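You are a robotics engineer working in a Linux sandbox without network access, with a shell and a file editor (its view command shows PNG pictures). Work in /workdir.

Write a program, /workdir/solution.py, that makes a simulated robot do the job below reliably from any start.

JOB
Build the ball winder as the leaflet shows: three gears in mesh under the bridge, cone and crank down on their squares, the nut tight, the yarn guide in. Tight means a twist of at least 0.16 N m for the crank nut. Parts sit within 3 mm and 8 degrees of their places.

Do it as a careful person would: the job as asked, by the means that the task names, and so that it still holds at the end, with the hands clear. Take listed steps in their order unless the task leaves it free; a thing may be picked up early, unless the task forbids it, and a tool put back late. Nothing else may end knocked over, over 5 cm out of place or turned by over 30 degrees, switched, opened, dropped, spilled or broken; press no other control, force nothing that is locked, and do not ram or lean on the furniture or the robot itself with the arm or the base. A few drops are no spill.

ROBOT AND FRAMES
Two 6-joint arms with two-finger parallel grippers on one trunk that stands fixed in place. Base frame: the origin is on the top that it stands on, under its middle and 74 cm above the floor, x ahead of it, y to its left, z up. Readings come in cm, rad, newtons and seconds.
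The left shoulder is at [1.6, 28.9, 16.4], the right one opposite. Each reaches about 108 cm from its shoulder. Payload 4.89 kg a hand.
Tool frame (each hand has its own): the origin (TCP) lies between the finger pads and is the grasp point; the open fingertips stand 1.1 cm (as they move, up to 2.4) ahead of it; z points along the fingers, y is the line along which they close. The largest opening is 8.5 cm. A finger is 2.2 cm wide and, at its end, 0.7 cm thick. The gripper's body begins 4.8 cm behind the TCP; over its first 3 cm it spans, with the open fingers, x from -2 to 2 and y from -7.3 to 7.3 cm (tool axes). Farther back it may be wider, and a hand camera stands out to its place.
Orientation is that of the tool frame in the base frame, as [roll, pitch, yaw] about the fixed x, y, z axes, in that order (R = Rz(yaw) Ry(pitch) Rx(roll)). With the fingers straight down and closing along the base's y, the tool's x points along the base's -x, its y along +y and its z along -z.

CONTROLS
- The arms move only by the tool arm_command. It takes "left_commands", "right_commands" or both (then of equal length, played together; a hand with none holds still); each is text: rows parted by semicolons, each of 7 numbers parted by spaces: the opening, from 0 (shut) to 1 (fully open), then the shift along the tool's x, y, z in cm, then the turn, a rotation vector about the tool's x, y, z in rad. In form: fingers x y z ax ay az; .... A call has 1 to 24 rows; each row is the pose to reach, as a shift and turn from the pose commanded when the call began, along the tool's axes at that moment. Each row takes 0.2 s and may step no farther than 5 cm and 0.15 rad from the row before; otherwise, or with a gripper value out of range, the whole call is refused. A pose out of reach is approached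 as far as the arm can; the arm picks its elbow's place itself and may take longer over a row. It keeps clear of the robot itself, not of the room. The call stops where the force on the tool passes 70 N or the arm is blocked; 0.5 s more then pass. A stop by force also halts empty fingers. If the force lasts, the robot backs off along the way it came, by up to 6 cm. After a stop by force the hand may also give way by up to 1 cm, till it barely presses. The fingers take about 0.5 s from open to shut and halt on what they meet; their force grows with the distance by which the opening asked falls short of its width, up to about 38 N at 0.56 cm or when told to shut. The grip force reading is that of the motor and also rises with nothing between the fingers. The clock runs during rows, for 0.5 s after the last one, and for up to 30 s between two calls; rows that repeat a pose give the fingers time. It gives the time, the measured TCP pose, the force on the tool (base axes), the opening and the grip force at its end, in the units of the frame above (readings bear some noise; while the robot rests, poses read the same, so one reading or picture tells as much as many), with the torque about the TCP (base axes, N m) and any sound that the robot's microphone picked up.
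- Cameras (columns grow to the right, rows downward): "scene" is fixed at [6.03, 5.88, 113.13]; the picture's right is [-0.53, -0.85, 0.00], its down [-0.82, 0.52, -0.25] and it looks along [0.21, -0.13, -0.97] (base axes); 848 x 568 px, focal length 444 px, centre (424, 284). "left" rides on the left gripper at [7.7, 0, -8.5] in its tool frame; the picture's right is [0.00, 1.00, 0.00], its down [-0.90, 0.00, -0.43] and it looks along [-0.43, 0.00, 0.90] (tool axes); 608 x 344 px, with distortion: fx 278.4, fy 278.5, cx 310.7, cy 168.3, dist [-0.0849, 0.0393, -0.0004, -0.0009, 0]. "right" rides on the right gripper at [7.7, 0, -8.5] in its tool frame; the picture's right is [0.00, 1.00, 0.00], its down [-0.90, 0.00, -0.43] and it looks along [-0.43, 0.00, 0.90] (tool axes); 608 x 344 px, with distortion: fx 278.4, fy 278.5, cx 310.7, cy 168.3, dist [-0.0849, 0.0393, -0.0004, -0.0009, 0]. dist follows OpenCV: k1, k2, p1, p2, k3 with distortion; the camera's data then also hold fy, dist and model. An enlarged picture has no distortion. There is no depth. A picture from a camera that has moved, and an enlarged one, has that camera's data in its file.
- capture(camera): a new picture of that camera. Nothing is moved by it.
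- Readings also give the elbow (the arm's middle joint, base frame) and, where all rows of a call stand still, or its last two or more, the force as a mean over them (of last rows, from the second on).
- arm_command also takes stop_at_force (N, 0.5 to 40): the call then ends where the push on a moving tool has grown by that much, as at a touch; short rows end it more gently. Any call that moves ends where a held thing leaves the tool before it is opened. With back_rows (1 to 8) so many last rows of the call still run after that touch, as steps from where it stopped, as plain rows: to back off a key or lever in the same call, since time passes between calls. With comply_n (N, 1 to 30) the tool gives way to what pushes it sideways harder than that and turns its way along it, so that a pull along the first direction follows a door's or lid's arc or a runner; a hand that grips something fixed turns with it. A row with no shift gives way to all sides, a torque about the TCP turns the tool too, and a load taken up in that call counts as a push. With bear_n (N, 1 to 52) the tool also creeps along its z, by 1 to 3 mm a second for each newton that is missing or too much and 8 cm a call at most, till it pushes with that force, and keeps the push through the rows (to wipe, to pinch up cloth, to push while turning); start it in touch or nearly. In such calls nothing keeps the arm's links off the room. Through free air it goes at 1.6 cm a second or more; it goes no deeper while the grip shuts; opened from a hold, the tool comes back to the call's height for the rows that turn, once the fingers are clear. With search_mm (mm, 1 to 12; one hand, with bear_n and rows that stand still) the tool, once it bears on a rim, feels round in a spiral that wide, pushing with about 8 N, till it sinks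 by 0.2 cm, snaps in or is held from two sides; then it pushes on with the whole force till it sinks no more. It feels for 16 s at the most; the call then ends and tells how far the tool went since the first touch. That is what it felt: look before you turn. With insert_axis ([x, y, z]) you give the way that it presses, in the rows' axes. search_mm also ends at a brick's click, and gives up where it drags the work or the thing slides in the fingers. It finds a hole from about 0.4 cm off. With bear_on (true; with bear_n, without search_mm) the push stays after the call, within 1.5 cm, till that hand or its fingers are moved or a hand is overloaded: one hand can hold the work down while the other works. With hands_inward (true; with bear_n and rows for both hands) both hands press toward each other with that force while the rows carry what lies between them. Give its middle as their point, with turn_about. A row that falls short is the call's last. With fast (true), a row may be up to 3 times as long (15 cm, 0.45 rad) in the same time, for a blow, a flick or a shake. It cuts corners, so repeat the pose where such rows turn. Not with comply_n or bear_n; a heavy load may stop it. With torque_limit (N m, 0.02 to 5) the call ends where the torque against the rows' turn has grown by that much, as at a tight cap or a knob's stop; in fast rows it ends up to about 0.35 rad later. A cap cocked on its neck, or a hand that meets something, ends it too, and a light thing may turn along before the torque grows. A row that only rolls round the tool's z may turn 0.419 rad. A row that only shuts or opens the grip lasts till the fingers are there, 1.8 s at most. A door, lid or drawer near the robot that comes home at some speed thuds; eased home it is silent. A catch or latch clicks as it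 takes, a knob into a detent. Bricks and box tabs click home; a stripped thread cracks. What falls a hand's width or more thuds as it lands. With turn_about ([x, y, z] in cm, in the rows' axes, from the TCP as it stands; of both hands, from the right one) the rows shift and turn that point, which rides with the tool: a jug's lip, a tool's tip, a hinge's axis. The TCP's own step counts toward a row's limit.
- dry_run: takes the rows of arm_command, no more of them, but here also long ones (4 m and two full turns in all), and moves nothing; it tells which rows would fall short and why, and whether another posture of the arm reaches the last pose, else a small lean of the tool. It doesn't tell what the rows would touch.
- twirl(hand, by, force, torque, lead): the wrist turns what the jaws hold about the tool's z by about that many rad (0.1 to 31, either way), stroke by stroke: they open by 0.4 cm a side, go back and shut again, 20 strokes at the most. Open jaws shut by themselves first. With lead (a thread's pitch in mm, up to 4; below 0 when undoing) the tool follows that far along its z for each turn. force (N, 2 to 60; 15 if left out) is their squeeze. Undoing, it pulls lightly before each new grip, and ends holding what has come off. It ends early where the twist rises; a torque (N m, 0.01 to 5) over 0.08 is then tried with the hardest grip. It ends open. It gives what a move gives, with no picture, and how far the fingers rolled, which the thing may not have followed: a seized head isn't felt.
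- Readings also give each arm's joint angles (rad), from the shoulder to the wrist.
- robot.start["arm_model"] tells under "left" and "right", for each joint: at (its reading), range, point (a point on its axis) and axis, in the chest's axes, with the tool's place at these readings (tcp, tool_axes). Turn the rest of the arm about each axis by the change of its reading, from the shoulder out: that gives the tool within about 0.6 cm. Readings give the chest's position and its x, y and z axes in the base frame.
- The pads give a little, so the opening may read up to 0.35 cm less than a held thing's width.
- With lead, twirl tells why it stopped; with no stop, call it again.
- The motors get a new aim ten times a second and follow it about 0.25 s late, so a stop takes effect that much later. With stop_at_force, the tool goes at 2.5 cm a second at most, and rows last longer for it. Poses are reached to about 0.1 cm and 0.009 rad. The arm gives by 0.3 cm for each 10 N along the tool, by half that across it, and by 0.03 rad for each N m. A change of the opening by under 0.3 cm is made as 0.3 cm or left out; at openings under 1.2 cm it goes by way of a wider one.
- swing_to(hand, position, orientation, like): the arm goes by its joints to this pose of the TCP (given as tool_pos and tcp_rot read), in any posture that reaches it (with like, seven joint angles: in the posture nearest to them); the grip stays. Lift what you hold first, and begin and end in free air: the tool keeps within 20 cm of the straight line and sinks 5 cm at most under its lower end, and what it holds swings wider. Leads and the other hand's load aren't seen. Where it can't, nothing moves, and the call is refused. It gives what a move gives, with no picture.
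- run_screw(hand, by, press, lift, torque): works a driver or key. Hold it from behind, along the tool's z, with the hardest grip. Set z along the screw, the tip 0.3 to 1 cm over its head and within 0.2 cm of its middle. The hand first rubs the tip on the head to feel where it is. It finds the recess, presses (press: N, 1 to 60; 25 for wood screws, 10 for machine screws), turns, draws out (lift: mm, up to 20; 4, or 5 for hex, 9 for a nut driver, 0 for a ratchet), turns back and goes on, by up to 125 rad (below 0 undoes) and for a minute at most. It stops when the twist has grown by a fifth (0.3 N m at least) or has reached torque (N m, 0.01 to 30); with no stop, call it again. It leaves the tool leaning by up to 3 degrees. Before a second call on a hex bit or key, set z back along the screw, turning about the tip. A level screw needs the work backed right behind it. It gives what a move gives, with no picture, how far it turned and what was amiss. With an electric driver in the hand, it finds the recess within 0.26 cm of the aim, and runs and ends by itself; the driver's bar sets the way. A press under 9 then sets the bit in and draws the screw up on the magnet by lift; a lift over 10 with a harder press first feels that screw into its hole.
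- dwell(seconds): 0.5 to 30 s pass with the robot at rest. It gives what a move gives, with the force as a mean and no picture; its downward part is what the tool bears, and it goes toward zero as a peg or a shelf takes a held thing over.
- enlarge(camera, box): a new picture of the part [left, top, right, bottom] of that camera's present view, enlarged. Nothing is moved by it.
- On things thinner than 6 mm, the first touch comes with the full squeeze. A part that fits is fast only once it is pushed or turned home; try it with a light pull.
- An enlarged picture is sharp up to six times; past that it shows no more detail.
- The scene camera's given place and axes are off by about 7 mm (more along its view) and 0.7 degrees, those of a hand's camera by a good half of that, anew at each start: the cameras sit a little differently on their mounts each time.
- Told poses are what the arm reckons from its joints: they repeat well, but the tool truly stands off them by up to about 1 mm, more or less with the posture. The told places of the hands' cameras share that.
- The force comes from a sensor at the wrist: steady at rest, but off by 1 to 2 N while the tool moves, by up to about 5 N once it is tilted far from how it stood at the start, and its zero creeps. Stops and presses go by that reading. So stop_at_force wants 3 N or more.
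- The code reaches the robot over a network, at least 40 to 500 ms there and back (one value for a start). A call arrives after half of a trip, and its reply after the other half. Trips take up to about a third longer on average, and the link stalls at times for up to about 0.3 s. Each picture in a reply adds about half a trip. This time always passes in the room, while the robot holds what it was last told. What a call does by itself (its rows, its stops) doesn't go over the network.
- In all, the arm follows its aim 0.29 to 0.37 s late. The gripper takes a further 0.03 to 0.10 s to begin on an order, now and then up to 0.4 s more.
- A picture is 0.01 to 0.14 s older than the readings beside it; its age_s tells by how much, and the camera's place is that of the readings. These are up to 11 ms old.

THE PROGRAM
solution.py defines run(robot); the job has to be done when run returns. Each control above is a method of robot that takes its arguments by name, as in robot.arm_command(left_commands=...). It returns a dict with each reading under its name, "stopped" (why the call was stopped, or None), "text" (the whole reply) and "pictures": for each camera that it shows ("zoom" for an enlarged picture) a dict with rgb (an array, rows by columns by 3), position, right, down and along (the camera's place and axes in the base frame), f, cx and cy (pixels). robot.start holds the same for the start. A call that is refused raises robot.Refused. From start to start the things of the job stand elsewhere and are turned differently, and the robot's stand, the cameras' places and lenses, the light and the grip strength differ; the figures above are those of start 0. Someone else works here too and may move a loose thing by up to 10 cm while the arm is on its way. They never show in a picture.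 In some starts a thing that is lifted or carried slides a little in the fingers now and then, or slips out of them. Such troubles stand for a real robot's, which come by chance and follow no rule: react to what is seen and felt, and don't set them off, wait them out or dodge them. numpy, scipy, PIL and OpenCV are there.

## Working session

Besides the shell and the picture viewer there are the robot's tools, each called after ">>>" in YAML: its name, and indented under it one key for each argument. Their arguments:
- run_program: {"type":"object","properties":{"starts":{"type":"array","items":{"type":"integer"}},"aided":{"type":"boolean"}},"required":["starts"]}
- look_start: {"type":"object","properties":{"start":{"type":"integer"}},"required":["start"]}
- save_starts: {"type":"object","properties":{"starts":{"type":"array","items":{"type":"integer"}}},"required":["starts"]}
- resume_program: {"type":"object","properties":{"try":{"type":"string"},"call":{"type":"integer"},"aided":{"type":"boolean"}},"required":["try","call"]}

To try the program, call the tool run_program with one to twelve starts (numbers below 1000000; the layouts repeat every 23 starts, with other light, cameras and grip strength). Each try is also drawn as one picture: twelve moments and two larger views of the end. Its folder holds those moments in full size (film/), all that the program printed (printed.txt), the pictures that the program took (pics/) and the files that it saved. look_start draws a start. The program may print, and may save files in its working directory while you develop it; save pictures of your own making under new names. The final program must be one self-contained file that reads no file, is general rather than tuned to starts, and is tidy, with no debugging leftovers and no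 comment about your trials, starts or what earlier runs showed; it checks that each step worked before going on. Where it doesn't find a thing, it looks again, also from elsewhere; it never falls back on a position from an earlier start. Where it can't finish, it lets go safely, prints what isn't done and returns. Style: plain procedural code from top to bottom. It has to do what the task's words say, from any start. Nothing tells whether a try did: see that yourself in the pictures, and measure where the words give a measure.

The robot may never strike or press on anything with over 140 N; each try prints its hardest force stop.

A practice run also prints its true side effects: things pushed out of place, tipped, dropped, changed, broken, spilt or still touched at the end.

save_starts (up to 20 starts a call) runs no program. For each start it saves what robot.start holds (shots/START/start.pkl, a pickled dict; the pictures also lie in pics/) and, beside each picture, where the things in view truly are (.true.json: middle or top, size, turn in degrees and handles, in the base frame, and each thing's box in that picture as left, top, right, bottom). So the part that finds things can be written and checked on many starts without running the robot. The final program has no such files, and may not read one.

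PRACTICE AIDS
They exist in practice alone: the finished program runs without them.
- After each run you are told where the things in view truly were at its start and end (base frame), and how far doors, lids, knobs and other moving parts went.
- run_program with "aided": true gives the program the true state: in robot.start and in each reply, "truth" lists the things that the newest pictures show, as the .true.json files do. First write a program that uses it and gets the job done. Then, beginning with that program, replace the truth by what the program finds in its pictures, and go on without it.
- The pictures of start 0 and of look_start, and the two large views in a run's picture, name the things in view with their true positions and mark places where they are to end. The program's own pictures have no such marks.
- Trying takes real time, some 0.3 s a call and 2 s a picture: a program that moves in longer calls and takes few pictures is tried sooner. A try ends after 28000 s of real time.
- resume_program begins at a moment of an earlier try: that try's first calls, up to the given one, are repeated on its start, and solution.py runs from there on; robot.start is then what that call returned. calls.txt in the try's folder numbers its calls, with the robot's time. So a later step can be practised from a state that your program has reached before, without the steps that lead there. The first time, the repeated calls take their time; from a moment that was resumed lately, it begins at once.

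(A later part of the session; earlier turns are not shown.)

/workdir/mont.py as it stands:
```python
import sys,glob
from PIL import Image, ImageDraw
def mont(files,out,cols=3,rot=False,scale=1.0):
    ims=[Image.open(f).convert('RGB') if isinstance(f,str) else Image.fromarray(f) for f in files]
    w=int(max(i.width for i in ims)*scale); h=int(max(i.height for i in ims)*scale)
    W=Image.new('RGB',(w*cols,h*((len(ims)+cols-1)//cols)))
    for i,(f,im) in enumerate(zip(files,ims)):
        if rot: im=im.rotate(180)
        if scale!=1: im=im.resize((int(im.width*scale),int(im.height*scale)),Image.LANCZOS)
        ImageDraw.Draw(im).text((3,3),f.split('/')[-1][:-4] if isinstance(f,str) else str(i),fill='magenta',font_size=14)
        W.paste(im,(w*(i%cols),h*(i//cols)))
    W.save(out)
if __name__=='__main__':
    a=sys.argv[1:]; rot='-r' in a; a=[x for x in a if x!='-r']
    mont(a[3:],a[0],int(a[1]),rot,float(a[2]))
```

```bash
cd /workdir && cat src/g_look.py src/h_task.py devtail.py dev.py
```

```text
# ---------------------------------------------------------------- looking

# The share of its edges that a close picture has to bear out before a thing counts as seen.
SUPPORT = dict(base=0.3, large=0.33, idler=0.33, small=0.33, bridge=0.33, crank=0.36, nut=0.36, cone=0.3, guide=0.3)


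def take(cell, hand, name=None, T=None, margin=1.0):
    """A picture from this hand: of its whole view, or enlarged round the place where a thing should be."""
    if cell["moved"]:
        cell["now"], cell["moved"] = cell["robot"].dwell(seconds=0.5), False
    lens = cell["robot"].start["pictures"][hand]
    size = np.array(lens["rgb"].shape[1::-1], float)
    middle, half = size / 2, size / 2
    if name:
        q = apply(inv(tool_pose(cell, hand) @ CAMERA @ cell["mount"][hand]) @ T, SHAPES[name]["corners"])
        uv = np.clip(q[:, :2] / np.maximum(q[:, 2:], 1.0) * lens["f"] * 0.97 + (lens["cx"], lens["cy"]), 0, size)
        half = size * np.clip(((np.ptp(uv, axis=0) / 2 + margin * lens["f"] / q[:, 2].mean()) / size).max(), 0.09, 0.5)
        middle = np.clip((uv.min(0) + uv.max(0)) / 2, half, size - half)
    reply = cell["robot"].enlarge(camera=hand, box=[int(round(v)) for v in (*(middle - half), *(middle + half))])
    return new_shot(cell, reply["pictures"]["zoom"], hand)


def view_pose(target, distance, yaw, lean):
    """The tool's pose from which its camera has the target a little below the fingers."""
    R = down(yaw, lean)
    return pose(target - apply(R, CAMERA[:3, 3] + distance * unit((-0.28, 0, 1)))) @ R


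def look_at(cell, hand, name, T, avoid=()):
    """A close picture of a thing from well above it, and not from the ways to avoid. None if the arm can't get there."""
    target, views = apply(T, SHAPES[name]["middle"]), []
    distance = 17 + 0.5 * SHAPES[name]["size"]
    for yaw in range(-180, 180, 30):
        for lean in (-10, 0, 15, 30):
            for more in (0, 6):
                goal = view_pose(target, distance + more, yaw, lean)
                angles, way = joints_for(cell["arm"][hand], goal), apply(goal, CAMERA[:3, 3]) - target
                if angles is not None and all(angle_between(way, other) > 22 for other in avoid):
                    cost = np.abs(angles - joints_now(cell, hand)).max() + angle_between(way, UP) / 25 + more / 6
                    views.append((cost + abs(yaw) / (60 if name in ("base", "bridge") else 200), goal))
    blocks = [p for other, U in cell["at"].items() if other not in (name, "board", "base" if name in cell["done"] else 0)
              for p in move_planes(U, SHAPES[other]["bulk"]) if name != "base"] + cell["furniture"][1:]
    tries = 0
    for _, goal in sorted(views, key=lambda view: view[0]):
        if room_for_hand(cell, hand, goal, WIDEST) > 2 and not crosses(blocks, target[None], apply(goal, CAMERA[None, :3, 3]))[0]:
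            if travel(cell, hand, goal, WIDEST):
                return take(cell, hand, name, T, 2.0)
            tries += 1
            if tries > 5:
                break
    return None


def survey(cell, hand, sweep=0):
    """Wide pictures of this hand's side of the table: of the far part, then of the near one."""
    shots = []
    x, y, z, yaw = [(34, 24, 44, 0), (36, 40, 42, 20), (38, 10, 40, -15)][sweep % 3]
    for lean in (8, 35):
        R = down(SIDE[hand] * yaw, lean)
        if travel(cell, hand, pose(np.array([x, SIDE[hand] * y, z]) - apply(R, CAMERA[:3, 3])) @ R, WIDEST):
            shots.append(take(cell, hand))
    return shots


def calibrate(cell, hand):
    """Find how the camera really sits on this hand, from pictures of the winder's base taken all round it."""
    shape, base, seen = SHAPES["base"], cell["at"]["base"], []
    for yaw, lean in ((50, 0), (0, 12), (-50, 0)):
        if travel(cell, hand, view_pose(apply(base, (0, 0, 3)), 27, SIDE[hand] * yaw, lean), WIDEST):
            shot = take(cell, hand, "base", base, 1.5)
            guesses = [base @ spin(yaw) for yaw in (-3, 0, 3)]
            T = best_matches(shape, guesses, [shot], 2.5, 0.2)[0][1]
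            T = fit_edges(shape, T, [shot], (0.5, 0.3, 0.2, 0.1, 0.1))
            if edge_support(shape, T, [shot]) > SUPPORT["base"]:
                points = visible_edges(shape, T, shot, most=60)[0]
                seen.append((shot, points, project(shot, apply(T, points))))

    def misses(v):
        T = shift(*v[6:8]) @ base @ spin(v[8])
        errors = [project(dict(shot, pose=shot["told"] @ from_vector(v)), apply(T, points)) - uv for shot, points, uv in seen]
        return np.r_[np.concatenate(errors).ravel(), v[:3] * 6, v[3:6] * 250]

    if len(seen) < 2:
        return False
    v = least_squares(misses, np.zeros(9), x_scale=[1, 1, 1, 0.03, 0.03, 0.03, 1, 1, 3]).x
    cell["mount"][hand], cell["at"]["base"] = from_vector(v), shift(*v[6:8]) @ base @ spin(v[8])
    return True


def refined(name, T, shots, others, slack=(0.3, 0.2, 0.1, 0.06), stiff=(0, 0, 0, 0, 0, 0)):
    """Fit the thing from this pose on: (support, pose). A gear's square is tried at each of its teeth."""
    shape = SHAPES[name]
    T = fit_edges(shape, T, shots, slack, stiff, others)
    turns = dict(large=6, small=5).get(name, 1)
    options = [T @ spin(k * REPEATS[name][0]) for k in range(turns)]
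    T = max(options, key=lambda U: edge_support(SQUARE, U, shots, others)) if turns > 1 else T
    return edge_support(shape, T, shots, others), T


def locate(cell, name, shots, near, radius=2.0):
    """Find a thing that lies near this pose in close pictures: (support, pose)."""
    shape, others = SHAPES[name], sight_blocks(cell, shots, name)
    spot, best = apply(near, shape["middle"]), (0.0, near)
    for posture in POSTURES:
        guesses = guesses_at(cell, name, spot, posture) + [near]
        for _, T in best_matches(shape, guesses, shots, radius, 0.1 + shape["size"] / 80, others)[:4]:
            support, T = refined(name, T, shots, others)
            if support > best[0] and max(standing_out(name, T, shot) for shot in shots) > 0.08:
                best = (support, T)
        if best[0] > 1.5 * SUPPORT[name] and tilt_of(best[1]) < max(POSTURES[posture]) + 3:
            break
    return best


def look_for(cell, name):
    """Look at the thing from close by; where it isn't as expected, search the table again. Gives the pictures."""
    places = [cell["at"][name]] if name in cell["at"] else []
    for sweep in range(4):
        for T in places:
            hands, shots = sorted(HANDS, key=lambda hand: -SIDE[hand] * T[1, 3]), []
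            for _ in range(2):
                ways = [shot["pose"][:3, 3] - apply(T, SHAPES[name]["middle"]) for shot in shots]
                shot = look_at(cell, hands[0], name, T, ways) or look_at(cell, hands[1], name, T, ways)
                if shot is None:
                    break
                shots.append(shot)
                support, found = locate(cell, name, shots, T)
                if support > SUPPORT[name] * (1.3 if len(shots) == 1 else 1.0):
                    cell["at"][name] = found
                    return shots
                if support < 0.6 * SUPPORT[name]:
                    break
        last = cell["at"].pop(name, None)
        if sweep < 3:
            hands = sorted(HANDS, key=lambda hand: 0 if last is None else -SIDE[hand] * last[1, 3])
            wide = [shot for hand in hands for shot in survey(cell, hand, sweep)]
            places = [T for _, T in sightings(cell, name, wide)[:3]]
    return None


def follow_base(cell, shots):
    """Measure the winder's base again; what sits on it goes along. Tells whether it was seen."""
    shape, old, others = SHAPES["base"], cell["at"]["base"], sight_blocks(cell, shots, "base")
    stiff = (30, 30, 150, 3e4, 3e4, 300)
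    T = fit_edges(shape, old, shots, (0.2, 0.1, 0.1), stiff, others)
    support = edge_support(shape, T, shots, others)
    if support < 1.5 * SUPPORT["base"]:
        guesses = [old @ spin(yaw) for yaw in range(-20, 21, 2)]
        U = best_matches(shape, guesses, shots, 3.0, 0.2, others)[0][1]
        U = fit_edges(shape, U, shots, (0.3, 0.2, 0.1, 0.1), stiff, others)
        support, T = max((support, T), (edge_support(shape, U, shots, others), U), key=lambda fit: fit[0])
    if support > SUPPORT["base"]:
        for name in ("base", *cell["done"]):
            cell["at"][name] = pose(T[:3, 3]) @ spin(heading(T)) @ inv(old) @ cell["at"][name]
    return support > SUPPORT["base"]


# ---------------------------------------------------------------- taking hold

# Where a part may be held: x and y of the place, the least height there, the height that the fingertips keep above,
# the part's width, the step between the turns of the hand (and the first turn), how far past the place the fingertips
# reach, and the greatest lean with which the part can be fitted (below 0: it has to be taken anew for that).
HOLDS = dict(large=[(0, 0, 2.6, 1.35, 2.2, (15, 0), 1.2, 40)],
             idler=[(0, 0, 1.9, 1.3, 2.2, (15, 0), 0.6, 30)],
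             small=[(0, 0, 2.6, 1.35, 2.2, (15, 0), 1.2, 30)],
             bridge=[(0, y, 0.5, -9, 3.78, (180, 90), 0.8, 20) for y in (-0.5, 1.5, -2.5)],
             crank=[(2.2, 0, 0.8, 0.3, 2.6, (180, 0), 0.5, 20), (5.04, 0, 3.2, 1.5, 1.62, (15, 0), 1.0, -1)],
             nut=[(0, 0, 1.3, 0.35, 2.75, (15, 0), 0.9, 0), (0, 0, 1.2, -9, 2.75, (15, 0), 0.35, -1)],
             cone=[(0, 0, 5.6, 2.0, 3.75, (15, 0), 1.1, 20)],
             guide=[(0, 0, 7.2, 0, 1.2, (180, 0), 1.0, 50), (0, 0, 5.5, 0, 1.38, (180, 90), 0.3, 50)])
BACK = 6.5


def grasps(name):
    """All ways to hold the part: the tool's pose in the part's frame, the width, and a cost."""
    found = []
    for rank, (x, y, height, floor, width, (step, first), depth, most) in enumerate(HOLDS[name]):
        for lean in (0, *(s * a for a in (10, 20, 30, 40, 50, 60, 75, 90, 115, 135) for s in (1, -1))):
            a = np.radians(abs(lean))
            z = max(height, floor + depth * np.cos(a) + 1.1 * np.sin(a))
            for yaw in range(first, first + 360, step):
                T = shift(x, y, z) @ down(yaw, lean) @ shift(0, 0, depth - tips_ahead(width))
                fits = abs(lean) <= most
                found.append(dict(pose=T, width=width, fits=fits, cost=abs(lean) / 12 + 0.5 * rank + 8 * (not fits)))
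    return found


def seats(cell, name):
    """The poses in which the part sits right on the winder, each with a cost."""
    base, at = cell["at"]["base"], cell["at"]
    turned = {other: heading(inv(base) @ at[other]) for other in ("large", "idler", "small") if other in cell["done"]}
    if name in ("idler", "small"):
        mate = "large" if name == "idler" else "idler"
        first = 90 - (0.5 + (90 + turned[mate]) * TEETH[mate] / 360) * 360 / TEETH[name]
        return [(0, base @ shift(0, AXLES[name], 2.4) @ spin(first + 360 * k / TEETH[name])) for k in range(TEETH[name])]
    if name == "crank":
        ways = [turned["large"] + 90 * k for k in range(4)]
        return [(abs(wrap(way - 180)) / 20, base @ shift(0, AXLES["large"], 6.0) @ spin(way)) for way in ways]
    y, z, first, step = dict(large=(AXLES["large"], 2.4, 0, 90), bridge=(sum(DOWELS) / 2, 5.0, 0, 360),
                             nut=(AXLES["large"], 8.3, 0, 15), cone=(AXLES["small"], 6.0, 0, 15),
                             guide=(SOCKET, 2.54, 0, 180))[name]
    return [(0, base @ shift(0, y, z) @ spin(first + way)) for way in range(0, 360, step)]


def awkward(cell, hand, T):
    """A cost for the arm's posture at this pose; None where it is out of reach."""
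    angles = joints_for(cell["arm"][hand], T)
    if angles is None:
        return None
    return angle_between(T[:3, 2], -UP) / 15 + abs(angles[5]) / 1.5 + 8 * max(0, angles[2] - 2.55) + 8 * max(0, 0.9 - angles[2])


def places_for(cell, hand, name, grasp, targets):
    """Those of the target poses at which this hand can let go of the part, the best first: (cost, pose)."""
    rated = [(cost, awkward(cell, hand, T @ grasp["pose"]), T) for cost, T in targets]
    for cost, T in sorted([(a + b, T) for a, b, T in rated if b is not None], key=lambda place: place[0])[:12]:
        tool = T @ grasp["pose"]
        hand_open = hand_shape(round(grasp["width"] + 0.9, 1))
        if all(room_around(cell, hand_open, U, [name]) > 0.15 for U in (tool, tool @ shift(0, 0, -3))):
            if joints_for(cell["arm"][hand], shift(0, 0, 8) @ tool) is not None:
                yield cost, T


def rests(cell, hand, name):
    """Poses in which the part can be put down on a free piece of the board, to be taken anew: each with a cost."""
    now, shape = cell["at"][name], SHAPES[name]
    spots = [apply(cell["at"]["board"], (x, y, 0)) for x in range(-11, 12, 2) for y in range(-36, 37, 3)]
    spots.sort(key=lambda spot: np.linalg.norm(spot[:2] - now[:2, 3]) + np.linalg.norm(spot[:2] - (36, SIDE[hand] * 18)))
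    reach = max(4.0, np.linalg.norm(shape["corners"][:, :2] - shape["middle"][:2], axis=1).max())
    free = make_shape([lathe([(reach + 1.5, 1.2), (reach + 1.5, 5)], n=12)], spacing=0.7)
    spot = max(spots, key=lambda spot: min(0.0, room_around(cell, free, pose(spot), [name]) - 0.25))
    ways = [(0, np.eye(4))] + ([(8, pose(axes=now[:3, :3]))] if tilt_of(now) > 60 else [])
    if name == "nut" and tilt_of(now) > 30:
        axis = np.cross(UP, now[:3, 2])
        ways = [ways[0], (8, turn(axis if np.linalg.norm(axis) > 1e-6 else (1, 0, 0), 90 - tilt_of(now)) @ now)]
    return [(cost, resting(cell, name, spot, spin(yaw) @ R)) for cost, R in ways for yaw in range(0, 360, 30)]


def plans_for(cell, name, hands):
    """Ways to take the part from where it lies, the best first."""
    now, rated, shape = cell["at"][name], [], SHAPES[name]
    for hand in hands:
        for grasp in grasps(name):
            tool = now @ grasp["pose"]
            cost = awkward(cell, hand, tool) if tool[2, 2] < -0.4 else None
            if cost is not None:
                rated.append((cost + grasp["cost"] + max(0, -SIDE[hand] * now[1, 3] / 8), hand, grasp))
    rated.sort(key=lambda option: option[0])
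    waiting, targets, spare = [], seats(cell, name), {}
    for cost, hand, grasp in rated + [(np.inf, None, None)]:
        waiting.sort(key=lambda plan: plan["cost"])
        while waiting and waiting[0]["cost"] <= cost + 1.0:
            yield waiting.pop(0)
        if hand is None:
            return
        tool = now @ grasp["pose"]
        ready = tool @ shift(0, 0, -BACK)
        if gap_between(hand_shape(round(grasp["width"] + 0.4, 1)), tool, shape, now) < 0:
            continue
        if joints_for(cell["arm"][hand], ready) is None:
            continue
        options = []
        for extra in (1.8, 0.9):
            hand_open = hand_shape(round(grasp["width"] + extra, 1))
            rooms = [room_around(cell, hand_open, tool @ shift(0, 0, -back), [name]) for back in (0, 0.7, 2.5, 4.5)]
            if rooms[0] > 0.12 and min(rooms[1:]) > 0.2:
                options.append((4 * max(0, 0.8 - min(rooms[1:])) + (1.8 - extra), grasp["width"] + extra))
        wide = [w for w in (min(WIDEST, grasp["width"] + 4), grasp["width"] + 1.8) if options
                and room_around(cell, hand_shape(round(w, 1)), ready) > 0.7]
        if not wide:
            continue
        place = next(places_for(cell, hand, name, grasp, targets), None) if grasp["fits"] else None
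        direct = place is not None
        if not direct:
            spare.setdefault(hand, None)
            spare[hand] = spare[hand] or rests(cell, hand, name)
            place = next(places_for(cell, hand, name, grasp, spare[hand]), None)
        if place is not None:
            waiting.append(dict(grasp, hand=hand, direct=direct, wide=wide[0], opening=min(options)[1], ready=ready,
                                cost=cost + min(options)[0] + place[0] + 8 * (grasp["fits"] and not direct)))


def close_in(cell, name, shots):
    """Bring a hand over the part and look once more from there. Gives the plan to follow, or None."""
    for _ in range(3):
        plans = plans_for(cell, name, HANDS)
        plan = next((plan for plan, _ in zip(plans, range(25))
                     if travel(cell, plan["hand"], plan["ready"], plan["wide"], [cell["at"][name] @ plan["pose"]])), None)
        if plan is None:
            return None
        hand, old = plan["hand"], cell["at"][name]
        shots = [*shots[-2:], take(cell, hand, name, old, 1.5)]
        others = sight_blocks(cell, shots, name)
        _, T = refined(name, old, shots, others)
        if min(edge_support(SHAPES[name], T, [shot], others) for shot in shots[-2:]) < SUPPORT[name]:
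            _, T = locate(cell, name, shots, old)
            if edge_support(SHAPES[name], T, shots[-1:], others) < SUPPORT[name]:
                return None
        cell["at"][name] = T
        change = to_vector(inv(old) @ T)
        if np.linalg.norm(change[:3]) < 0.5 and np.linalg.norm(change[3:]) < 0.1:
            return plan
    return None


def pick_up(cell, name, plan):
    """Close the fingers on the part and lift it. Tells whether it is held."""
    hand, tool = plan["hand"], cell["at"][name] @ plan["pose"]
    move(cell, hand, [tool @ shift(0, 0, 1.5 - BACK)], plan["opening"])
    if move(cell, hand, [tool], length=0.5, stop_at_force=8):
        move(cell, hand, [tool], 0.0)
        if abs(cell["now"][hand + "_width"] - plan["width"]) < 0.45:
            cell["held"][hand] = (name, inv(plan["pose"]))
            del cell["at"][name]
            if move(cell, hand, [shift(0, 0, 2.5) @ tool], length=0.8) and holds(cell, hand, plan):
                return True
            return lose(cell, hand)
    let_go(cell, hand, plan["opening"])
    return False


def holds(cell, hand, plan):
    return abs(cell["now"][hand + "_width"] - plan["width"]) < 0.5


def lose(cell, hand):
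    """The part is no longer in the fingers: it is to be looked for below them."""
    name, grip = cell["held"].pop(hand)
    T = tool_pose(cell, hand) @ grip
    cell["at"][name] = resting(cell, name, apply(T, SHAPES[name]["middle"]), spin(heading(T)))
    move(cell, hand, [shift(0, 0, 5) @ cell["aim"][hand]])
    return False


def let_go(cell, hand, opening):
    """Open the fingers and draw the hand back."""
    if hand in cell["held"]:
        name, grip = cell["held"].pop(hand)
        cell["at"][name] = tool_pose(cell, hand) @ grip
    move(cell, hand, [cell["aim"][hand]], opening)
    move(cell, hand, [cell["aim"][hand] @ shift(0, 0, -BACK)], length=1.5)


def check_grip(cell, hand):
    """See how the part sits in the fingers. Tells whether it was seen there."""
    name, grip = cell["held"][hand]
    shot = take(cell, hand, name, tool_pose(cell, hand) @ grip)
    tool = shot["tools"][hand]
    support, T = refined(name, tool @ grip, [shot], (), (0.15, 0.1, 0.05))
    if support > SUPPORT[name]:
        cell["held"][hand] = (name, inv(tool) @ T)
    return support > SUPPORT[name]


# ---------------------------------------------------------------- fitting the parts

# How far above its seat each part is still clear of what it goes onto.
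ENTRY = dict(large=6.1, idler=2.4, small=4.6, bridge=3.5, crank=2.5, nut=0.3, cone=1.2, guide=1.45)


def seat_for(cell, hand, name, plan):
    grasp = dict(plan, pose=inv(cell["held"][hand][1]))
    return [T for _, T in places_for(cell, hand, name, grasp, seats(cell, name))]


def height_over(cell, hand, seat):
    return (tool_pose(cell, hand) @ cell["held"][hand][1])[2, 3] - seat[2, 3]


def fit_part(cell, name, plan):
    """Carry the held part to its seat and push it home. Tells whether it got there."""
    hand, hover = plan["hand"], shift(0, 0, ENTRY[name] + 1.2)
    for seat in seat_for(cell, hand, name, plan)[:4]:
        if travel(cell, hand, hover @ seat @ inv(cell["held"][hand][1])) or not holds(cell, hand, plan):
            break
    if not holds(cell, hand, plan):
        return lose(cell, hand)
    for attempt in range(3):
        follow_base(cell, [take(cell, hand)])
        check_grip(cell, hand)
        now = tool_pose(cell, hand) @ cell["held"][hand][1]
        seat = min((T for _, T in seats(cell, name)), key=lambda T: abs(heading(inv(now) @ T)))
        goal = seat @ inv(cell["held"][hand][1])
        move(cell, hand, [shift(0, 0, ENTRY[name] + 0.5) @ goal], length=0.5)
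        move(cell, hand, [shift(0, 0, -0.3) @ goal], length=0.25, stop_at_force=10)
        if not holds(cell, hand, plan):
            return lose(cell, hand)
        if height_over(cell, hand, seat) < 0.25 or name == "nut":
            return True
        move(cell, hand, [hover @ goal], length=0.8)
    return False


def put_down(cell, name, plan):
    """Set the held part on a free piece of the board."""
    hand = plan["hand"]
    cell["at"][name] = tool_pose(cell, hand) @ cell["held"][hand][1]
    targets = rests(cell, hand, name)
    del cell["at"][name]
    for _, T in places_for(cell, hand, name, dict(plan, pose=inv(cell["held"][hand][1])), targets):
        goal = T @ inv(cell["held"][hand][1])
        if travel(cell, hand, shift(0, 0, 2) @ goal, then=[goal]) or not holds(cell, hand, plan):
            break
    if not holds(cell, hand, plan):
        return lose(cell, hand)
    move(cell, hand, [shift(0, 0, -2.6) @ cell["aim"][hand]], length=0.25, stop_at_force=5)
    let_go(cell, hand, plan["width"] + 1.2)


def sits_right(cell, hand, name):
    """Look at the part just let go of, and tell whether it is on its seat."""
    move(cell, hand, [cell["aim"][hand] @ shift(0, 0, -2)], WIDEST)
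    cell["done"].append(name)
    follow_base(cell, [take(cell, hand)])
    shots = [take(cell, hand, name, cell["at"][name])]
    support, T = refined(name, cell["at"][name], shots, sight_blocks(cell, shots, name))
    cell["at"][name] = T
    return True


def do_step(cell, name):
    for attempt in range(3):
        shots = look_for(cell, name)
        if shots is None:
            return False
        plan = close_in(cell, name, shots)
        if plan is None or not pick_up(cell, name, plan):
            continue
        if plan["direct"] and fit_part(cell, name, plan):
            let_go(cell, plan["hand"], plan["width"] + 0.9)
            return sits_right(cell, plan["hand"], name)
        elif plan["hand"] in cell["held"]:
            put_down(cell, name, plan)
    return False


def get_ready(robot):
    cell = dict(robot=robot, now=robot.start, moved=False, at={}, held={}, done=[],
                arm={hand: read_arm(robot.start, hand) for hand in HANDS},
                mount={hand: np.eye(4) for hand in HANDS}, width={hand: WIDEST for hand in HANDS})
    cell["aim"], cell["furniture"] = {hand: tool_pose(cell, hand) for hand in HANDS}, furniture(cell)
    for hand in sorted(HANDS, key=lambda hand: -SIDE[hand] * cell["aim"][hand][1, 3]):
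        move(cell, hand, [shift(0, 0, max(0, 35 - cell["aim"][hand][2, 3])) @ cell["aim"][hand]])
    wide = [shot for hand in HANDS for shot in survey(cell, hand)]
    cell["at"]["base"] = sightings(cell, "base", wide)[0][1]
    cell["at"]["board"] = find_board(cell, wide)
    cell["furniture"] = furniture(cell)
    for hand in HANDS[::-1]:
        calibrate(cell, hand)
    for shot in wide:
        shot["pose"] = shot["told"] @ cell["mount"][shot["hand"]]
    cell["at"]["board"] = fit_edges(SHAPES["board"], cell["at"]["board"], wide, (0.8, 0.4), FLAT, cell["furniture"][1:])
    cell["at"]["guide"] = cell["at"]["board"] @ shift(*STAND, 1.3) @ spin(90)
    for name in ("large", "idler", "small", "bridge", "cone", "nut", "crank"):
        for _, T in sightings(cell, name, wide)[:1]:
            cell["at"][name] = T
    return cell


def run(robot):
    cell = get_ready(robot)
    for name in STEPS[:5]:
        if not do_step(cell, name):
            print("Not done:", name)
            break


# ---- development only
import pickle, time as _time, traceback as _tb
_LOG, _NOTES, _PICS = [], [], []
np.set_printoptions(suppress=True, linewidth=170, precision=2)
_DEPTH = [0]
def _say(*a):
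    _NOTES.append("  " * _DEPTH[0] + " ".join(str(x) for x in a))
    if globals().get("_ECHO"): print(_NOTES[-1], flush=True)
def _p(T):
    return "(%.2f %.2f %.2f h%.1f t%.1f)" % (*T[:3, 3], heading(T) if T[2, 2] > 0 else heading(T @ turn((0, 1, 0), 180)), tilt_of(T) if T[2, 2] > -0.3 else 180 - tilt_of(T))
def _f(x):
    if isinstance(x, np.ndarray) and x.shape == (4, 4): return _p(x)
    if isinstance(x, dict):
        if "robot" in x: return ""
        if "rgb" in x: return "pic%s" % x.get("n")
        if "ready" in x: return "plan[%s direct=%s cost=%.1f w=%.1f/%.1f G=%s]" % (x["hand"], x["direct"], x["cost"], x["opening"], x["wide"], _p(x["pose"]))
        return "{}"
    if isinstance(x, (list, tuple)): return "[" + " ".join(_f(y) for y in x[:4]) + "]" if not (len(x) and isinstance(x[0], np.ndarray) and x[0].shape[1:] == (4,) and x[0].shape != (4, 4)) else ""
    if isinstance(x, (float, np.floating)): return "%.2f" % x
    return str(x)
class _Rec:
    def __init__(s, robot):
        s.r = robot; s.start = robot.start; s.Refused = robot.Refused; s.n = 0; s.t = 0
        _LOG.append(("start", {}, dict(robot.start)))
    def __getattr__(s, name):
        f = getattr(s.r, name)
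        def call(**kw):
            s.n += 1
            try:
                out = f(**kw)
            except s.Refused as e:
                _LOG.append((name, kw, ("refused", str(e)))); _say("REFUSED", name, e); raise
            _LOG.append((name, kw, dict(out))); s.t = out.get("time", s.t)
            h = "left" if "left_commands" in kw or kw.get("hand") == "left" else "right"
            if name == "dry_run":
                if "short" in out["text"]: _say("dry:", out["text"][:150].replace("\n", " "))
            elif name in ("twirl", "arm_command") and (out.get("stopped") or len(kw) > 1):
                _say("#%d t=%.0f %s %s" % (s.n, s.t, name, {k: v for k, v in kw.items() if "commands" not in k}), out[h + "_tool_pos"], "F", out[h + "_ft_force"], "M", out[h + "_moment"], "w", out[h + "_width"], "|", out.get("stopped"),
                     [l for l in out["text"].split("\n") if not l.startswith(("left", "right", "time", "chest")) and l != out.get("stopped")])
            return out
        return call
def _trace(name, after=None, nest=True):
    f = globals().get(name)
    if f is None: return
    def g(*a, **k):
        args = " ".join(_f(x) for x in a)
        if nest: _say(">", name, args, "#%d t=%.0f" % (_R[0].n, _R[0].t))
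        _DEPTH[0] += nest; t = _time.process_time()
        try: out = f(*a, **k)
        finally: _DEPTH[0] -= nest
        t = _time.process_time() - t
        _say("<" if nest else "=", name, "" if nest else args, "->", _f(out), after(out, *a) if after else "", "(%.0fs)" % t if t > 3 else "")
        return out
    globals()[name] = g
_take = take
def take(cell, hand, *a, **k):
    s = _take(cell, hand, *a, **k); s["n"] = len(_PICS)
    _PICS.append(dict(call=_R[0].n, shot={k: v for k, v in s.items() if k not in ("lab", "rgb")}, at=dict(cell["at"]), held=dict(cell["held"]), done=list(cell["done"]), mount=dict(cell["mount"]), what=a[:1]))
    return s
for _n in ("do_step", "look_for", "close_in", "pick_up", "fit_part", "put_down", "sits_right", "tighten", "lose", "recover"): _trace(_n)
for _n in ("locate", "sightings", "find_board"): _trace(_n, nest=False)
_trace("calibrate", lambda o, c, h: "%s base %s" % (to_vector(c["mount"][h]).round(4).tolist(), _p(c["at"]["base"])), False)
_trace("follow_base", lambda o, c, s: "%s sup %.2f" % (_p(c["at"]["base"]), edge_support(SHAPES["base"], c["at"]["base"], s, sight_blocks(c, s, "base"))), False)
_trace("height_over", nest=False)
_refined = refined
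def refined(name, T, shots, *a, **k):
    out = _refined(name, T, shots, *a, **k)
    if _tb.extract_stack()[-2].name != "locate":
        _say("refined", name, _f(shots), "%.2f" % out[0], _p(out[1]), "by", (apply(out[1], SHAPES[name]["middle"]) - apply(T, SHAPES[name]["middle"])), np.degrees(to_vector(out[1] @ inv(T))[3:]))
    return out
_run = run
_R = []
def run(robot):
    t0 = _time.process_time(); _R.append(_Rec(robot))
    try:
        _run(_R[0])
    except Exception:
        _say(_tb.format_exc()); print(_tb.format_exc()[-400:])
    finally:
        print("cpu %.0f s, pictures %d" % (_time.process_time() - t0, len(_PICS)))
        for e in _LOG:
            if isinstance(e[2], dict) and e[0] == "enlarge": e[2]["pictures"] = {"zoom": dict(e[2]["pictures"]["zoom"])}
        pickle.dump(_LOG, open("log.pkl", "wb")); pickle.dump(_PICS, open("shots.pkl", "wb")); open("notes.txt", "w").write("\n".join(_NOTES) + "\n")
import pickle,glob,time,sys,json,os
for f in sorted(glob.glob('/workdir/src/*.py')): exec(compile(open(f).read(),f,'exec'))
from mont import mont
np.set_printoptions(suppress=True,linewidth=170,precision=3)
def draw(s,items,scale=1,others=(),rot=True):
    im=cv2.resize(s['rgb'],None,fx=scale,fy=scale,interpolation=cv2.INTER_CUBIC)
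    for name,T in items:
        p,t,w=visible_edges(SHAPES[name],T,s,others)
        if not len(p): continue
        for u,v in (project(s,apply(T,p))+0.5)*scale-0.5:
            cv2.circle(im,(int(u*16),int(v*16)),10,(0,255,0) if name not in('base','board') else (255,0,255),-1,cv2.LINE_AA,4)
    return im[::-1,::-1].copy() if rot else im
NAMES={"winder project board":'board',"winder base":'base',"gear bridge":'bridge',"large gear":'large',"idler gear":'idler',"small gear":'small',"winding cone":'cone',"winder crank":'crank',"crank nut":'nut',"yarn guide":'guide'}
def truth_of(L,upto=None):
    T={}
    for n,kw,o in L[:upto]:
        if isinstance(o,dict) and o.get('truth'):
            t=o['truth']; t=t['things'] if isinstance(t,dict) else t
            for x in t:
                if x['name'] in NAMES: T[NAMES[x['name']]]=x
    return T
```

>>> run_program:
  starts: [8]
  aided: true

```text
start 8: the program ran to its end; ended at 326 s after 227 calls; force stops 0; side effects: none; picture: runs/010_start8/film.png
truly, at the start (base frame, cm): large gear middle [29.8, 29.0, 3.3], turned -148.0 degrees; idler gear middle [43.8, 25.5, 2.1], turned 45.0 degrees; small gear middle [48.8, 2.2, 3.3], turned 123.0 degrees; gear bridge middle [39.2, -3.0, 2.2], turned -90.0 degrees; winding cone middle [42.2, -23.0, 4.9], turned 177.0 degrees; winder crank middle [30.1, -42.6, 3.1], turned -55.0 degrees; yarn guide middle [33.7, -34.0, 6.5], turned -90.0 degrees; crank nut middle [10.0, -5.6, 1.0], turned 66.0 degrees; ball winder leaflet middle [63.5, -3.0, 13.3], turned -90.0 degrees; winder project board middle [35.7, -3.0, 1.4], turned -90.0 degrees; winder base middle [27.7, -3.0, 4.7], turned -90.0 degrees
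truly, at the end (base frame, cm): large gear middle [27.7, 3.2, 4.7], turned -180.0 degrees; idler gear middle [27.7, -3.2, 3.5], turned 0.0 degrees; small gear middle [27.7, -7.4, 4.7], turned 86.0 degrees; gear bridge middle [27.7, -1.1, 5.4], turned -90.0 degrees; winding cone middle [42.2, -23.0, 4.9], turned 177.0 degrees; crank nut middle [10.0, -5.6, 1.0], turned 66.0 degrees; winder base middle [27.7, -3.0, 4.7], turned -90.0 degrees; winder project board middle [35.7, -3.0, 1.4], turned -90.0 degrees; ball winder leaflet middle [63.5, -3.0, 13.3], turned -90.0 degrees
Not done: bridge
cpu 38 s, pictures 52
```

```bash
cd /workdir && cat runs/010_start8/notes.txt | cut -c1-260
```

```text
= sightings  base [pic0 pic1 pic2 pic3] -> [[0.49 (26.96 -3.64 0.00 h0.0 t0.0)] [0.03 (8.71 -37.79 0.00 h-172.0 t0.0)] [0.02 (7.60 39.16 0.00 h172.0 t0.0)] [0.01 (56.96 -11.40 0.00 h-4.0 t0.0)]]  (3s)
= find_board  [pic0 pic1 pic2 pic3] -> (35.75 -2.94 -0.00 h0.1 t0.0)  
= calibrate  right -> True [0.1338, 0.049, 0.0511, 0.002, -0.0061, -0.0017] base (27.71 -3.00 0.00 h0.2 t0.0) 
= calibrate  left -> True [0.2653, 0.1522, 0.0496, -0.0112, -0.0001, 0.0008] base (27.65 -2.88 0.00 h0.2 t0.0) 
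= sightings  large [pic0 pic1 pic2 pic3] -> [[0.22 (29.50 29.20 0.90 h5.0 t0.0)] [0.00 (30.95 -42.50 0.90 h0.0 t0.0)] [0.00 (17.75 -62.50 0.00 h5.0 t0.0)] [0.00 (56.00 -16.10 0.00 h0.0 t0.0)]]  
= sightings  idler [pic0 pic1 pic2 pic3] -> [[0.26 (43.85 25.60 0.90 h5.0 t0.0)] [0.01 (54.35 -24.65 0.90 h15.0 t0.0)] [0.00 (17.10 -25.15 0.90 h0.0 t0.0)] [0.00 (25.10 -45.90 0.90 h0.0 t0.0)]]  
= sightings  small [pic0 pic1 pic2 pic3] -> [[0.23 (48.70 2.20 0.90 h18.0 t0.0)] [0.02 (43.60 -23.30 0.90 h27.0 t0.0)] [0.02 (10.90 -6.50 0.00 h9.0 t0.0)] [0.02 (32.00 -44.40 0.90 h9.0 t0.0)]]  
= sightings  bridge [pic0 pic1 pic2 pic3] -> [[0.10 (39.37 -2.40 1.70 h0.0 t0.0)] [0.00 (14.57 -29.94 1.70 h-4.0 t0.0)] [0.00 (17.37 22.40 0.80 h4.0 t0.0)] [0.00 (14.34 33.94 0.80 h-12.0 t0.0)]]  
= sightings  cone [pic0 pic1 pic2 pic3] -> [[0.58 (42.23 -22.97 0.90 h0.0 t0.0)] [0.00 (43.83 11.14 0.90 h0.0 t0.0)] [0.00 (61.60 11.54 0.00 h0.0 t0.0)] [0.00 (57.60 17.54 0.00 h0.0 t0.0)]]  
= sightings  nut [pic0 pic1 pic2 pic3] -> [[0.80 (10.05 -5.65 0.00 h0.0 t0.0)] [0.19 (28.80 -40.05 0.90 h0.0 t0.0)] [0.16 (31.75 -44.05 0.90 h0.0 t0.0)] [0.03 (6.85 1.10 0.00 h0.0 t0.0)]]  
= sightings  crank [pic0 pic1 pic2 pic3] -> [[0.55 (29.07 -40.51 0.90 h-60.0 t0.0)] [0.15 (11.87 -64.24 0.00 h60.0 t0.0)] [0.08 (7.59 -3.05 0.00 h-50.0 t0.0)] [0.03 (10.45 -27.95 0.00 h-90.0 t0.0)]]  (4s)
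> do_step  large #44 t=46
  > look_for  large #44 t=46
    = locate  large [pic10] (29.50 29.20 0.90 h5.0 t0.0) -> [0.84 (29.73 29.06 1.04 h32.1 t0.1)]  
  < look_for  -> [pic10]  
  > close_in  large [pic10] #48 t=62
    refined large [pic10 pic11] 0.70 (29.73 29.06 0.96 h32.1 t0.1) by [-0.    0.   -0.07] [-0.    0.01 -0.02]
  < close_in  -> plan[left direct=True cost=1.3 w=4.0/6.2 G=(-0.00 0.00 3.82 h-30.0 t0.0)]  
  > pick_up  large plan[left direct=True cost=1.3 w=4.0/6.2 G=(-0.00 0.00 3.82 h-30.0 t0.0)] #52 t=67
    #54 t=72 arm_command {'stop_at_force': 8} [29.71, 29.08, 4.79] F [0.3, -0.2, 0.8] M [0.02, 0.04, 0.02] w 4.03 | None []
  < pick_up  -> True  
  > fit_part  large plan[left direct=True cost=1.3 w=4.0/6.2 G=(-0.00 0.00 3.82 h-30.0 t0.0)] #56 t=75
    = follow_base  [pic12] -> True (27.69 -2.91 0.00 h0.1 t0.0) sup 0.57 
    refined large [pic13] 0.59 (27.58 3.41 9.74 h0.2 t0.3) by [0.03 0.05 0.08] [ 0.17 -0.09  0.08]
    #63 t=86 arm_command {'stop_at_force': 10} [27.67, 3.28, 6.79] F [-0.1, 0.1, 0.1] M [-0.02, -0.02, 0.03] w 2.16 | None []
    #64 t=88 arm_command {'stop_at_force': 10} [27.67, 3.27, 6.19] F [0.0, 0.2, 1.2] M [-0.03, -0.03, 0.01] w 2.16 | stopped in row 4 (left hand): the force on the tool changed by as much as was asked; the commanded pose now lies on the row's line, as far alon
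    = height_over  left (27.68 3.31 2.40 h0.1 t0.0) -> 0.05  
  < fit_part  -> True  
  > sits_right  left large #66 t=91
    = follow_base  [pic14] -> True (27.67 -2.91 -0.00 h0.2 t0.0) sup 0.80 
    refined large [pic15] 0.63 (27.65 3.30 2.43 h0.2 t0.0) by [-0.02 -0.02 -0.01] [-0.28 -0.07 -0.07]
  < sits_right  -> True  
< do_step  -> True  
> do_step  idler #70 t=93
  > look_for  idler #70 t=93
    = locate  idler [pic16] (43.85 25.60 0.90 h5.0 t0.0) -> [0.80 (43.73 25.58 1.05 h4.8 t0.1)]  
  < look_for  -> [pic16]  
  > close_in  idler [pic16] #74 t=98
    refined idler [pic16 pic17] 0.68 (43.73 25.57 0.94 h4.8 t0.1) by [-0.01 -0.01 -0.11] [-0.11 -0.08 -0.01]
  < close_in  -> plan[left direct=True cost=0.1 w=4.0/6.2 G=(-0.00 0.00 3.72 h-15.0 t0.0)]  
  > pick_up  idler plan[left direct=True cost=0.1 w=4.0/6.2 G=(-0.00 0.00 3.72 h-15.0 t0.0)] #78 t=102
    #80 t=106 arm_command {'stop_at_force': 8} [43.74, 25.55, 4.68] F [-0.1, 0.0, 0.4] M [-0.01, -0.02, 0.04] w 4.03 | None []
  < pick_up  -> True  
  > fit_part  idler plan[left direct=True cost=0.1 w=4.0/6.2 G=(-0.00 0.00 3.72 h-15.0 t0.0)] #82 t=109
    = follow_base  [pic18] -> True (27.63 -2.92 -0.01 h0.2 t0.0) sup 0.64 
    refined idler [pic19] 0.60 (27.64 -3.02 6.09 h-39.6 t0.3) by [-0.    0.04  0.07] [0.21 0.23 0.17]
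    #89 t=118 arm_command {'stop_at_force': 10} [27.67, -3.1, 6.09] F [-1.2, 2.2, 8.8] M [0.01, 0.05, 0.01] w 2.16 | None []
    = height_over  left (27.63 -3.08 2.39 h-39.8 t0.0) -> 0.04  
  < fit_part  -> True  
  > sits_right  left idler #91 t=122
    = follow_base  [pic20] -> True (27.63 -2.90 -0.01 h0.2 t0.0) sup 0.79 
    refined idler [pic21] 0.66 (27.68 -3.06 2.38 h-39.5 t0.1) by [-0.01 -0.01 -0.05] [-0.03  0.02  0.09]
  < sits_right  -> True  
< do_step  -> True  
> do_step  small #95 t=125
  > look_for  small #95 t=125
    = locate  small [pic22] (48.70 2.20 0.90 h18.0 t0.0) -> [0.61 (48.73 2.29 1.04 h122.7 t0.1)]  
  < look_for  -> [pic22]  
  > close_in  small [pic22] #99 t=128
    refined small [pic22 pic23] 0.58 (48.72 2.30 1.13 h122.8 t0.1) by [-0.01  0.02  0.09] [ 0.03 -0.06  0.12]
  < close_in  -> plan[left direct=True cost=0.1 w=4.0/6.2 G=(0.00 0.00 3.82 h-150.0 t0.0)]  
  > pick_up  small plan[left direct=True cost=0.1 w=4.0/6.2 G=(0.00 0.00 3.82 h-150.0 t0.0)] #103 t=132
    #105 t=136 arm_command {'stop_at_force': 8} [48.74, 2.26, 4.94] F [0.3, -0.2, 0.4] M [0.02, 0.06, 0.03] w 4.03 | None []
  < pick_up  -> True  
  > fit_part  small plan[left direct=True cost=0.1 w=4.0/6.2 G=(0.00 0.00 3.82 h-150.0 t0.0)] #107 t=139
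    = follow_base  [pic24] -> True (27.63 -2.88 -0.01 h0.2 t0.0) sup 0.62 
    refined small [pic25] 0.43 (27.67 -7.40 8.16 h89.7 t0.2) by [ 0.04 -0.01 -0.06] [-0.09  0.12 -0.11]
    #114 t=150 arm_command {'stop_at_force': 10} [27.63, -7.34, 6.32] F [-1.1, 2.1, 8.5] M [0.0, 0.04, 0.01] w 2.16 | None []
    = height_over  left (27.65 -7.32 2.39 h89.8 t0.0) -> 0.05  
  < fit_part  -> True  
  > sits_right  left small #116 t=153
    = follow_base  [pic26] -> True (27.64 -2.89 -0.01 h0.2 t0.0) sup 0.81 
    refined small [pic27] 0.60 (27.66 -7.31 2.49 h89.6 t0.1) by [-0.02  0.05  0.05] [ 0.04  0.07 -0.03]
  < sits_right  -> True  
< do_step  -> True  
> do_step  bridge #120 t=156
  > look_for  bridge #120 t=156
    = locate  bridge [pic28] (39.37 -2.40 1.70 h0.0 t0.0) -> [0.82 (39.25 -2.95 1.77 h0.2 t0.4)]  
  < look_for  -> [pic28]  
  > close_in  bridge [pic28] #126 t=164
    refined bridge [pic28 pic29] 0.67 (39.22 -2.96 1.77 h0.2 t2.1) by [-0.02 -0.01  0.  ] [0.19 1.62 0.  ]
  < close_in  -> plan[right direct=True cost=1.2 w=5.6/7.8 G=(-0.00 -0.50 1.99 h90.0 t0.0)]  
  > pick_up  bridge plan[right direct=True cost=1.2 w=5.6/7.8 G=(-0.00 -0.50 1.99 h90.0 t0.0)] #130 t=170
    #132 t=174 arm_command {'stop_at_force': 8} [39.27, -3.48, 3.73] F [-0.4, -0.6, 0.6] M [0.08, -0.07, -0.03] w 5.59 | None []
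  < pick_up  -> True  
  > fit_part  bridge plan[right direct=True cost=1.2 w=5.6/7.8 G=(-0.00 -0.50 1.99 h90.0 t0.0)] #134 t=178
    = follow_base  [pic30] -> True (27.67 -2.92 -0.02 h0.3 t0.0) sup 0.39 
    refined bridge [pic31] 0.74 (27.58 -1.06 9.78 h0.3 t1.9) by [-0.03 -0.04  0.09] [-0.36 -2.12  0.  ]
    #141 t=187 arm_command {'stop_at_force': 10} [27.77, -1.6, 7.6] F [-0.1, -1.4, 0.9] M [0.05, -0.09, -0.01] w 3.79 | stopped in row 16 (right hand): the force on the tool changed by as much as was asked; the commanded pose now lies on the row's line, as far
    = height_over  right (27.66 -1.07 4.98 h0.3 t0.0) -> 0.72  
    = follow_base  [pic32] -> True (27.67 -2.97 -0.02 h0.3 t0.0) sup 0.37 
    refined bridge [pic33] 0.77 (27.64 -1.03 9.67 h0.3 t0.4) by [-0.02  0.01 -0.02] [0.26 0.05 0.  ]
    #147 t=195 arm_command {'stop_at_force': 10} [27.75, -1.62, 7.53] F [-0.2, -1.1, -0.3] M [0.02, -0.07, -0.05] w 3.79 | stopped in row 16 (right hand): the force on the tool changed by as much as was asked; the commanded pose now lies on the row's line, as 
    = height_over  right (27.66 -1.12 4.98 h0.3 t0.0) -> 0.63  
    = follow_base  [pic34] -> True (27.69 -2.96 -0.02 h0.3 t0.0) sup 0.39 
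    refined bridge [pic35] 0.75 (27.70 -1.11 9.73 h0.4 t0.3) by [ 0.   -0.03  0.02] [ 0.01 -0.08  0.04]
    #153 t=204 arm_command {'stop_at_force': 10} [27.83, -1.54, 7.75] F [-0.3, -0.6, 0.0] M [0.04, -0.05, -0.01] w 3.79 | stopped in row 16 (right hand): the force on the tool changed by as much as was asked; the commanded pose now lies on the row's line, as f
    = height_over  right (27.68 -1.11 4.98 h0.3 t0.0) -> 0.87  
  < fit_part  -> False  
  > put_down  bridge plan[right direct=True cost=1.2 w=5.6/7.8 G=(-0.00 -0.50 1.99 h90.0 t0.0)] #154 t=206
    #155 t=209 arm_command {'stop_at_force': 5} [27.73, -1.51, 9.09] F [-0.2, -0.1, 0.2] M [0.0, -0.04, -0.01] w 3.79 | None []
  < put_down  -> None  
  > look_for  bridge #157 t=212
    = locate  bridge [pic36] (27.63 -1.06 7.20 h0.4 t0.2) -> [0.84 (27.75 -1.22 4.98 h0.2 t0.1)]  (5s)
  < look_for  -> [pic36]  (5s)
  > close_in  bridge [pic36] #161 t=218
    refined bridge [pic36 pic37] 0.82 (27.75 -1.22 5.01 h0.2 t0.2) by [-0.01 -0.    0.02] [ 0.08  0.1  -0.01]
  < close_in  -> plan[right direct=True cost=1.1 w=5.6/7.8 G=(-0.00 -0.50 1.99 h90.0 t0.0)]  
  > pick_up  bridge plan[right direct=True cost=1.1 w=5.6/7.8 G=(-0.00 -0.50 1.99 h90.0 t0.0)] #165 t=228
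    #167 t=232 arm_command {'stop_at_force': 8} [27.73, -1.7, 7.03] F [-0.3, -0.3, 0.9] M [0.04, -0.04, 0.01] w 5.59 | None []
  < pick_up  -> True  
  > fit_part  bridge plan[right direct=True cost=1.1 w=5.6/7.8 G=(-0.00 -0.50 1.99 h90.0 t0.0)] #169 t=236
    = follow_base  [pic38] -> True (27.68 -2.97 -0.02 h0.3 t0.0) sup 0.40 
    refined bridge [pic39] 0.75 (27.60 -1.19 9.69 h0.2 t0.3) by [-0.02 -0.07  0.03] [ 0.08  0.15 -0.04]
    #176 t=244 arm_command {'stop_at_force': 10} [27.72, -1.58, 7.67] F [-0.2, -0.6, 0.9] M [-0.07, -0.05, 0.02] w 3.79 | stopped in row 16 (right hand): the force on the tool changed by as much as was asked; the commanded pose now lies on the row's line, as f
    = height_over  right (27.67 -1.12 4.98 h0.3 t0.0) -> 0.73  
    = follow_base  [pic40] -> True (27.68 -2.97 -0.03 h0.3 t0.0) sup 0.42 
    refined bridge [pic41] 0.76 (27.67 -1.11 9.66 h0.2 t0.1) by [ 0.01  0.03 -0.01] [0.18 0.16 0.05]
    #182 t=253 arm_command {'stop_at_force': 10} [27.71, -1.6, 7.62] F [-0.3, -1.1, -0.6] M [0.01, -0.04, 0.0] w 3.79 | stopped in row 17 (right hand): the force on the tool changed by as much as was asked; the commanded pose now lies on the row's line, as far
    = height_over  right (27.67 -1.12 4.97 h0.3 t0.0) -> 0.68  
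    = follow_base  [pic42] -> True (27.67 -2.94 -0.03 h0.2 t0.0) sup 0.40 
    refined bridge [pic43] 0.75 (27.57 -1.10 9.75 h0.3 t0.1) by [-0.04 -0.02  0.  ] [0.04 0.06 0.04]
    #188 t=262 arm_command {'stop_at_force': 10} [27.71, -1.56, 7.7] F [-0.4, -0.4, 0.7] M [-0.08, -0.07, 0.0] w 3.79 | stopped in row 16 (right hand): the force on the tool changed by as much as was asked; the commanded pose now lies on the row's line, as far
    = height_over  right (27.66 -1.09 4.97 h0.2 t0.0) -> 0.76  
  < fit_part  -> False  
  > put_down  bridge plan[right direct=True cost=1.1 w=5.6/7.8 G=(-0.00 -0.50 1.99 h90.0 t0.0)] #189 t=264
    #190 t=267 arm_command {'stop_at_force': 5} [27.7, -1.5, 9.04] F [-0.3, -0.1, 0.2] M [0.0, -0.04, 0.01] w 3.79 | None []
  < put_down  -> None  
  > look_for  bridge #192 t=270
    = locate  bridge [pic44] (27.65 -1.06 7.07 h0.3 t0.1) -> [0.82 (27.78 -1.14 5.01 h0.4 t4.6)]  (5s)
  < look_for  -> [pic44]  (5s)
  > close_in  bridge [pic44] #196 t=275
    refined bridge [pic44 pic45] 0.79 (27.78 -1.15 4.99 h0.4 t5.0) by [-0.01 -0.01 -0.02] [ 0.17 -0.42 -0.02]
  < close_in  -> plan[right direct=True cost=1.3 w=5.6/7.8 G=(-0.00 -0.50 1.99 h90.0 t0.0)]  
  > pick_up  bridge plan[right direct=True cost=1.3 w=5.6/7.8 G=(-0.00 -0.50 1.99 h90.0 t0.0)] #200 t=286
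    #202 t=290 arm_command {'stop_at_force': 8} [27.56, -1.62, 6.97] F [0.1, -0.1, 0.6] M [0.01, 0.01, 0.01] w 5.59 | None []
  < pick_up  -> True  
  > fit_part  bridge plan[right direct=True cost=1.3 w=5.6/7.8 G=(-0.00 -0.50 1.99 h90.0 t0.0)] #204 t=293
    = follow_base  [pic46] -> True (27.67 -2.94 -0.03 h0.3 t0.0) sup 0.40 
    refined bridge [pic47] 0.73 (27.62 -1.11 9.75 h0.3 t3.5) by [-0.04 -0.04  0.08] [-0.49  3.35  0.05]
    #211 t=301 arm_command {'stop_at_force': 10} [27.65, -1.62, 7.61] F [0.3, -0.5, 1.0] M [-0.06, -0.02, 0.01] w 3.84 | stopped in row 16 (right hand): the force on the tool changed by as much as was asked; the commanded pose now lies on the row's line, as fa
    = height_over  right (27.66 -1.09 4.97 h0.3 t0.0) -> 0.73  
    = follow_base  [pic48] -> True (27.67 -2.96 -0.03 h0.2 t0.0) sup 0.47 
    refined bridge [pic49] 0.70 (27.61 -1.04 9.69 h0.3 t0.3) by [-0.03 -0.03 -0.02] [ 0.11 -0.22  0.01]
    #217 t=310 arm_command {'stop_at_force': 10} [27.63, -1.59, 7.8] F [0.1, -0.4, -0.2] M [0.01, 0.02, -0.01] w 3.84 | stopped in row 16 (right hand): the force on the tool changed by as much as was asked; the commanded pose now lies on the row's line, as far
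    = height_over  right (27.66 -1.11 4.97 h0.2 t0.0) -> 0.90  
    = follow_base  [pic50] -> True (27.68 -2.96 -0.03 h0.3 t0.0) sup 0.45 
    refined bridge [pic51] 0.72 (27.72 -1.01 9.76 h0.4 t0.4) by [0.05 0.02 0.03] [ 0.2  -0.41  0.02]
    #223 t=318 arm_command {'stop_at_force': 10} [27.67, -1.59, 7.61] F [0.0, -0.7, 1.5] M [0.01, -0.04, 0.0] w 3.84 | stopped in row 16 (right hand): the force on the tool changed by as much as was asked; the commanded pose now lies on the row's line, as far 
    = height_over  right (27.67 -1.11 4.97 h0.3 t0.0) -> 0.74  
  < fit_part  -> False  
  > put_down  bridge plan[right direct=True cost=1.3 w=5.6/7.8 G=(-0.00 -0.50 1.99 h90.0 t0.0)] #224 t=320
    #225 t=323 arm_command {'stop_at_force': 5} [27.6, -1.47, 9.0] F [-0.2, -0.5, 0.0] M [0.05, -0.04, -0.02] w 3.84 | None []
  < put_down  -> None  
< do_step  -> False  (16s)
```

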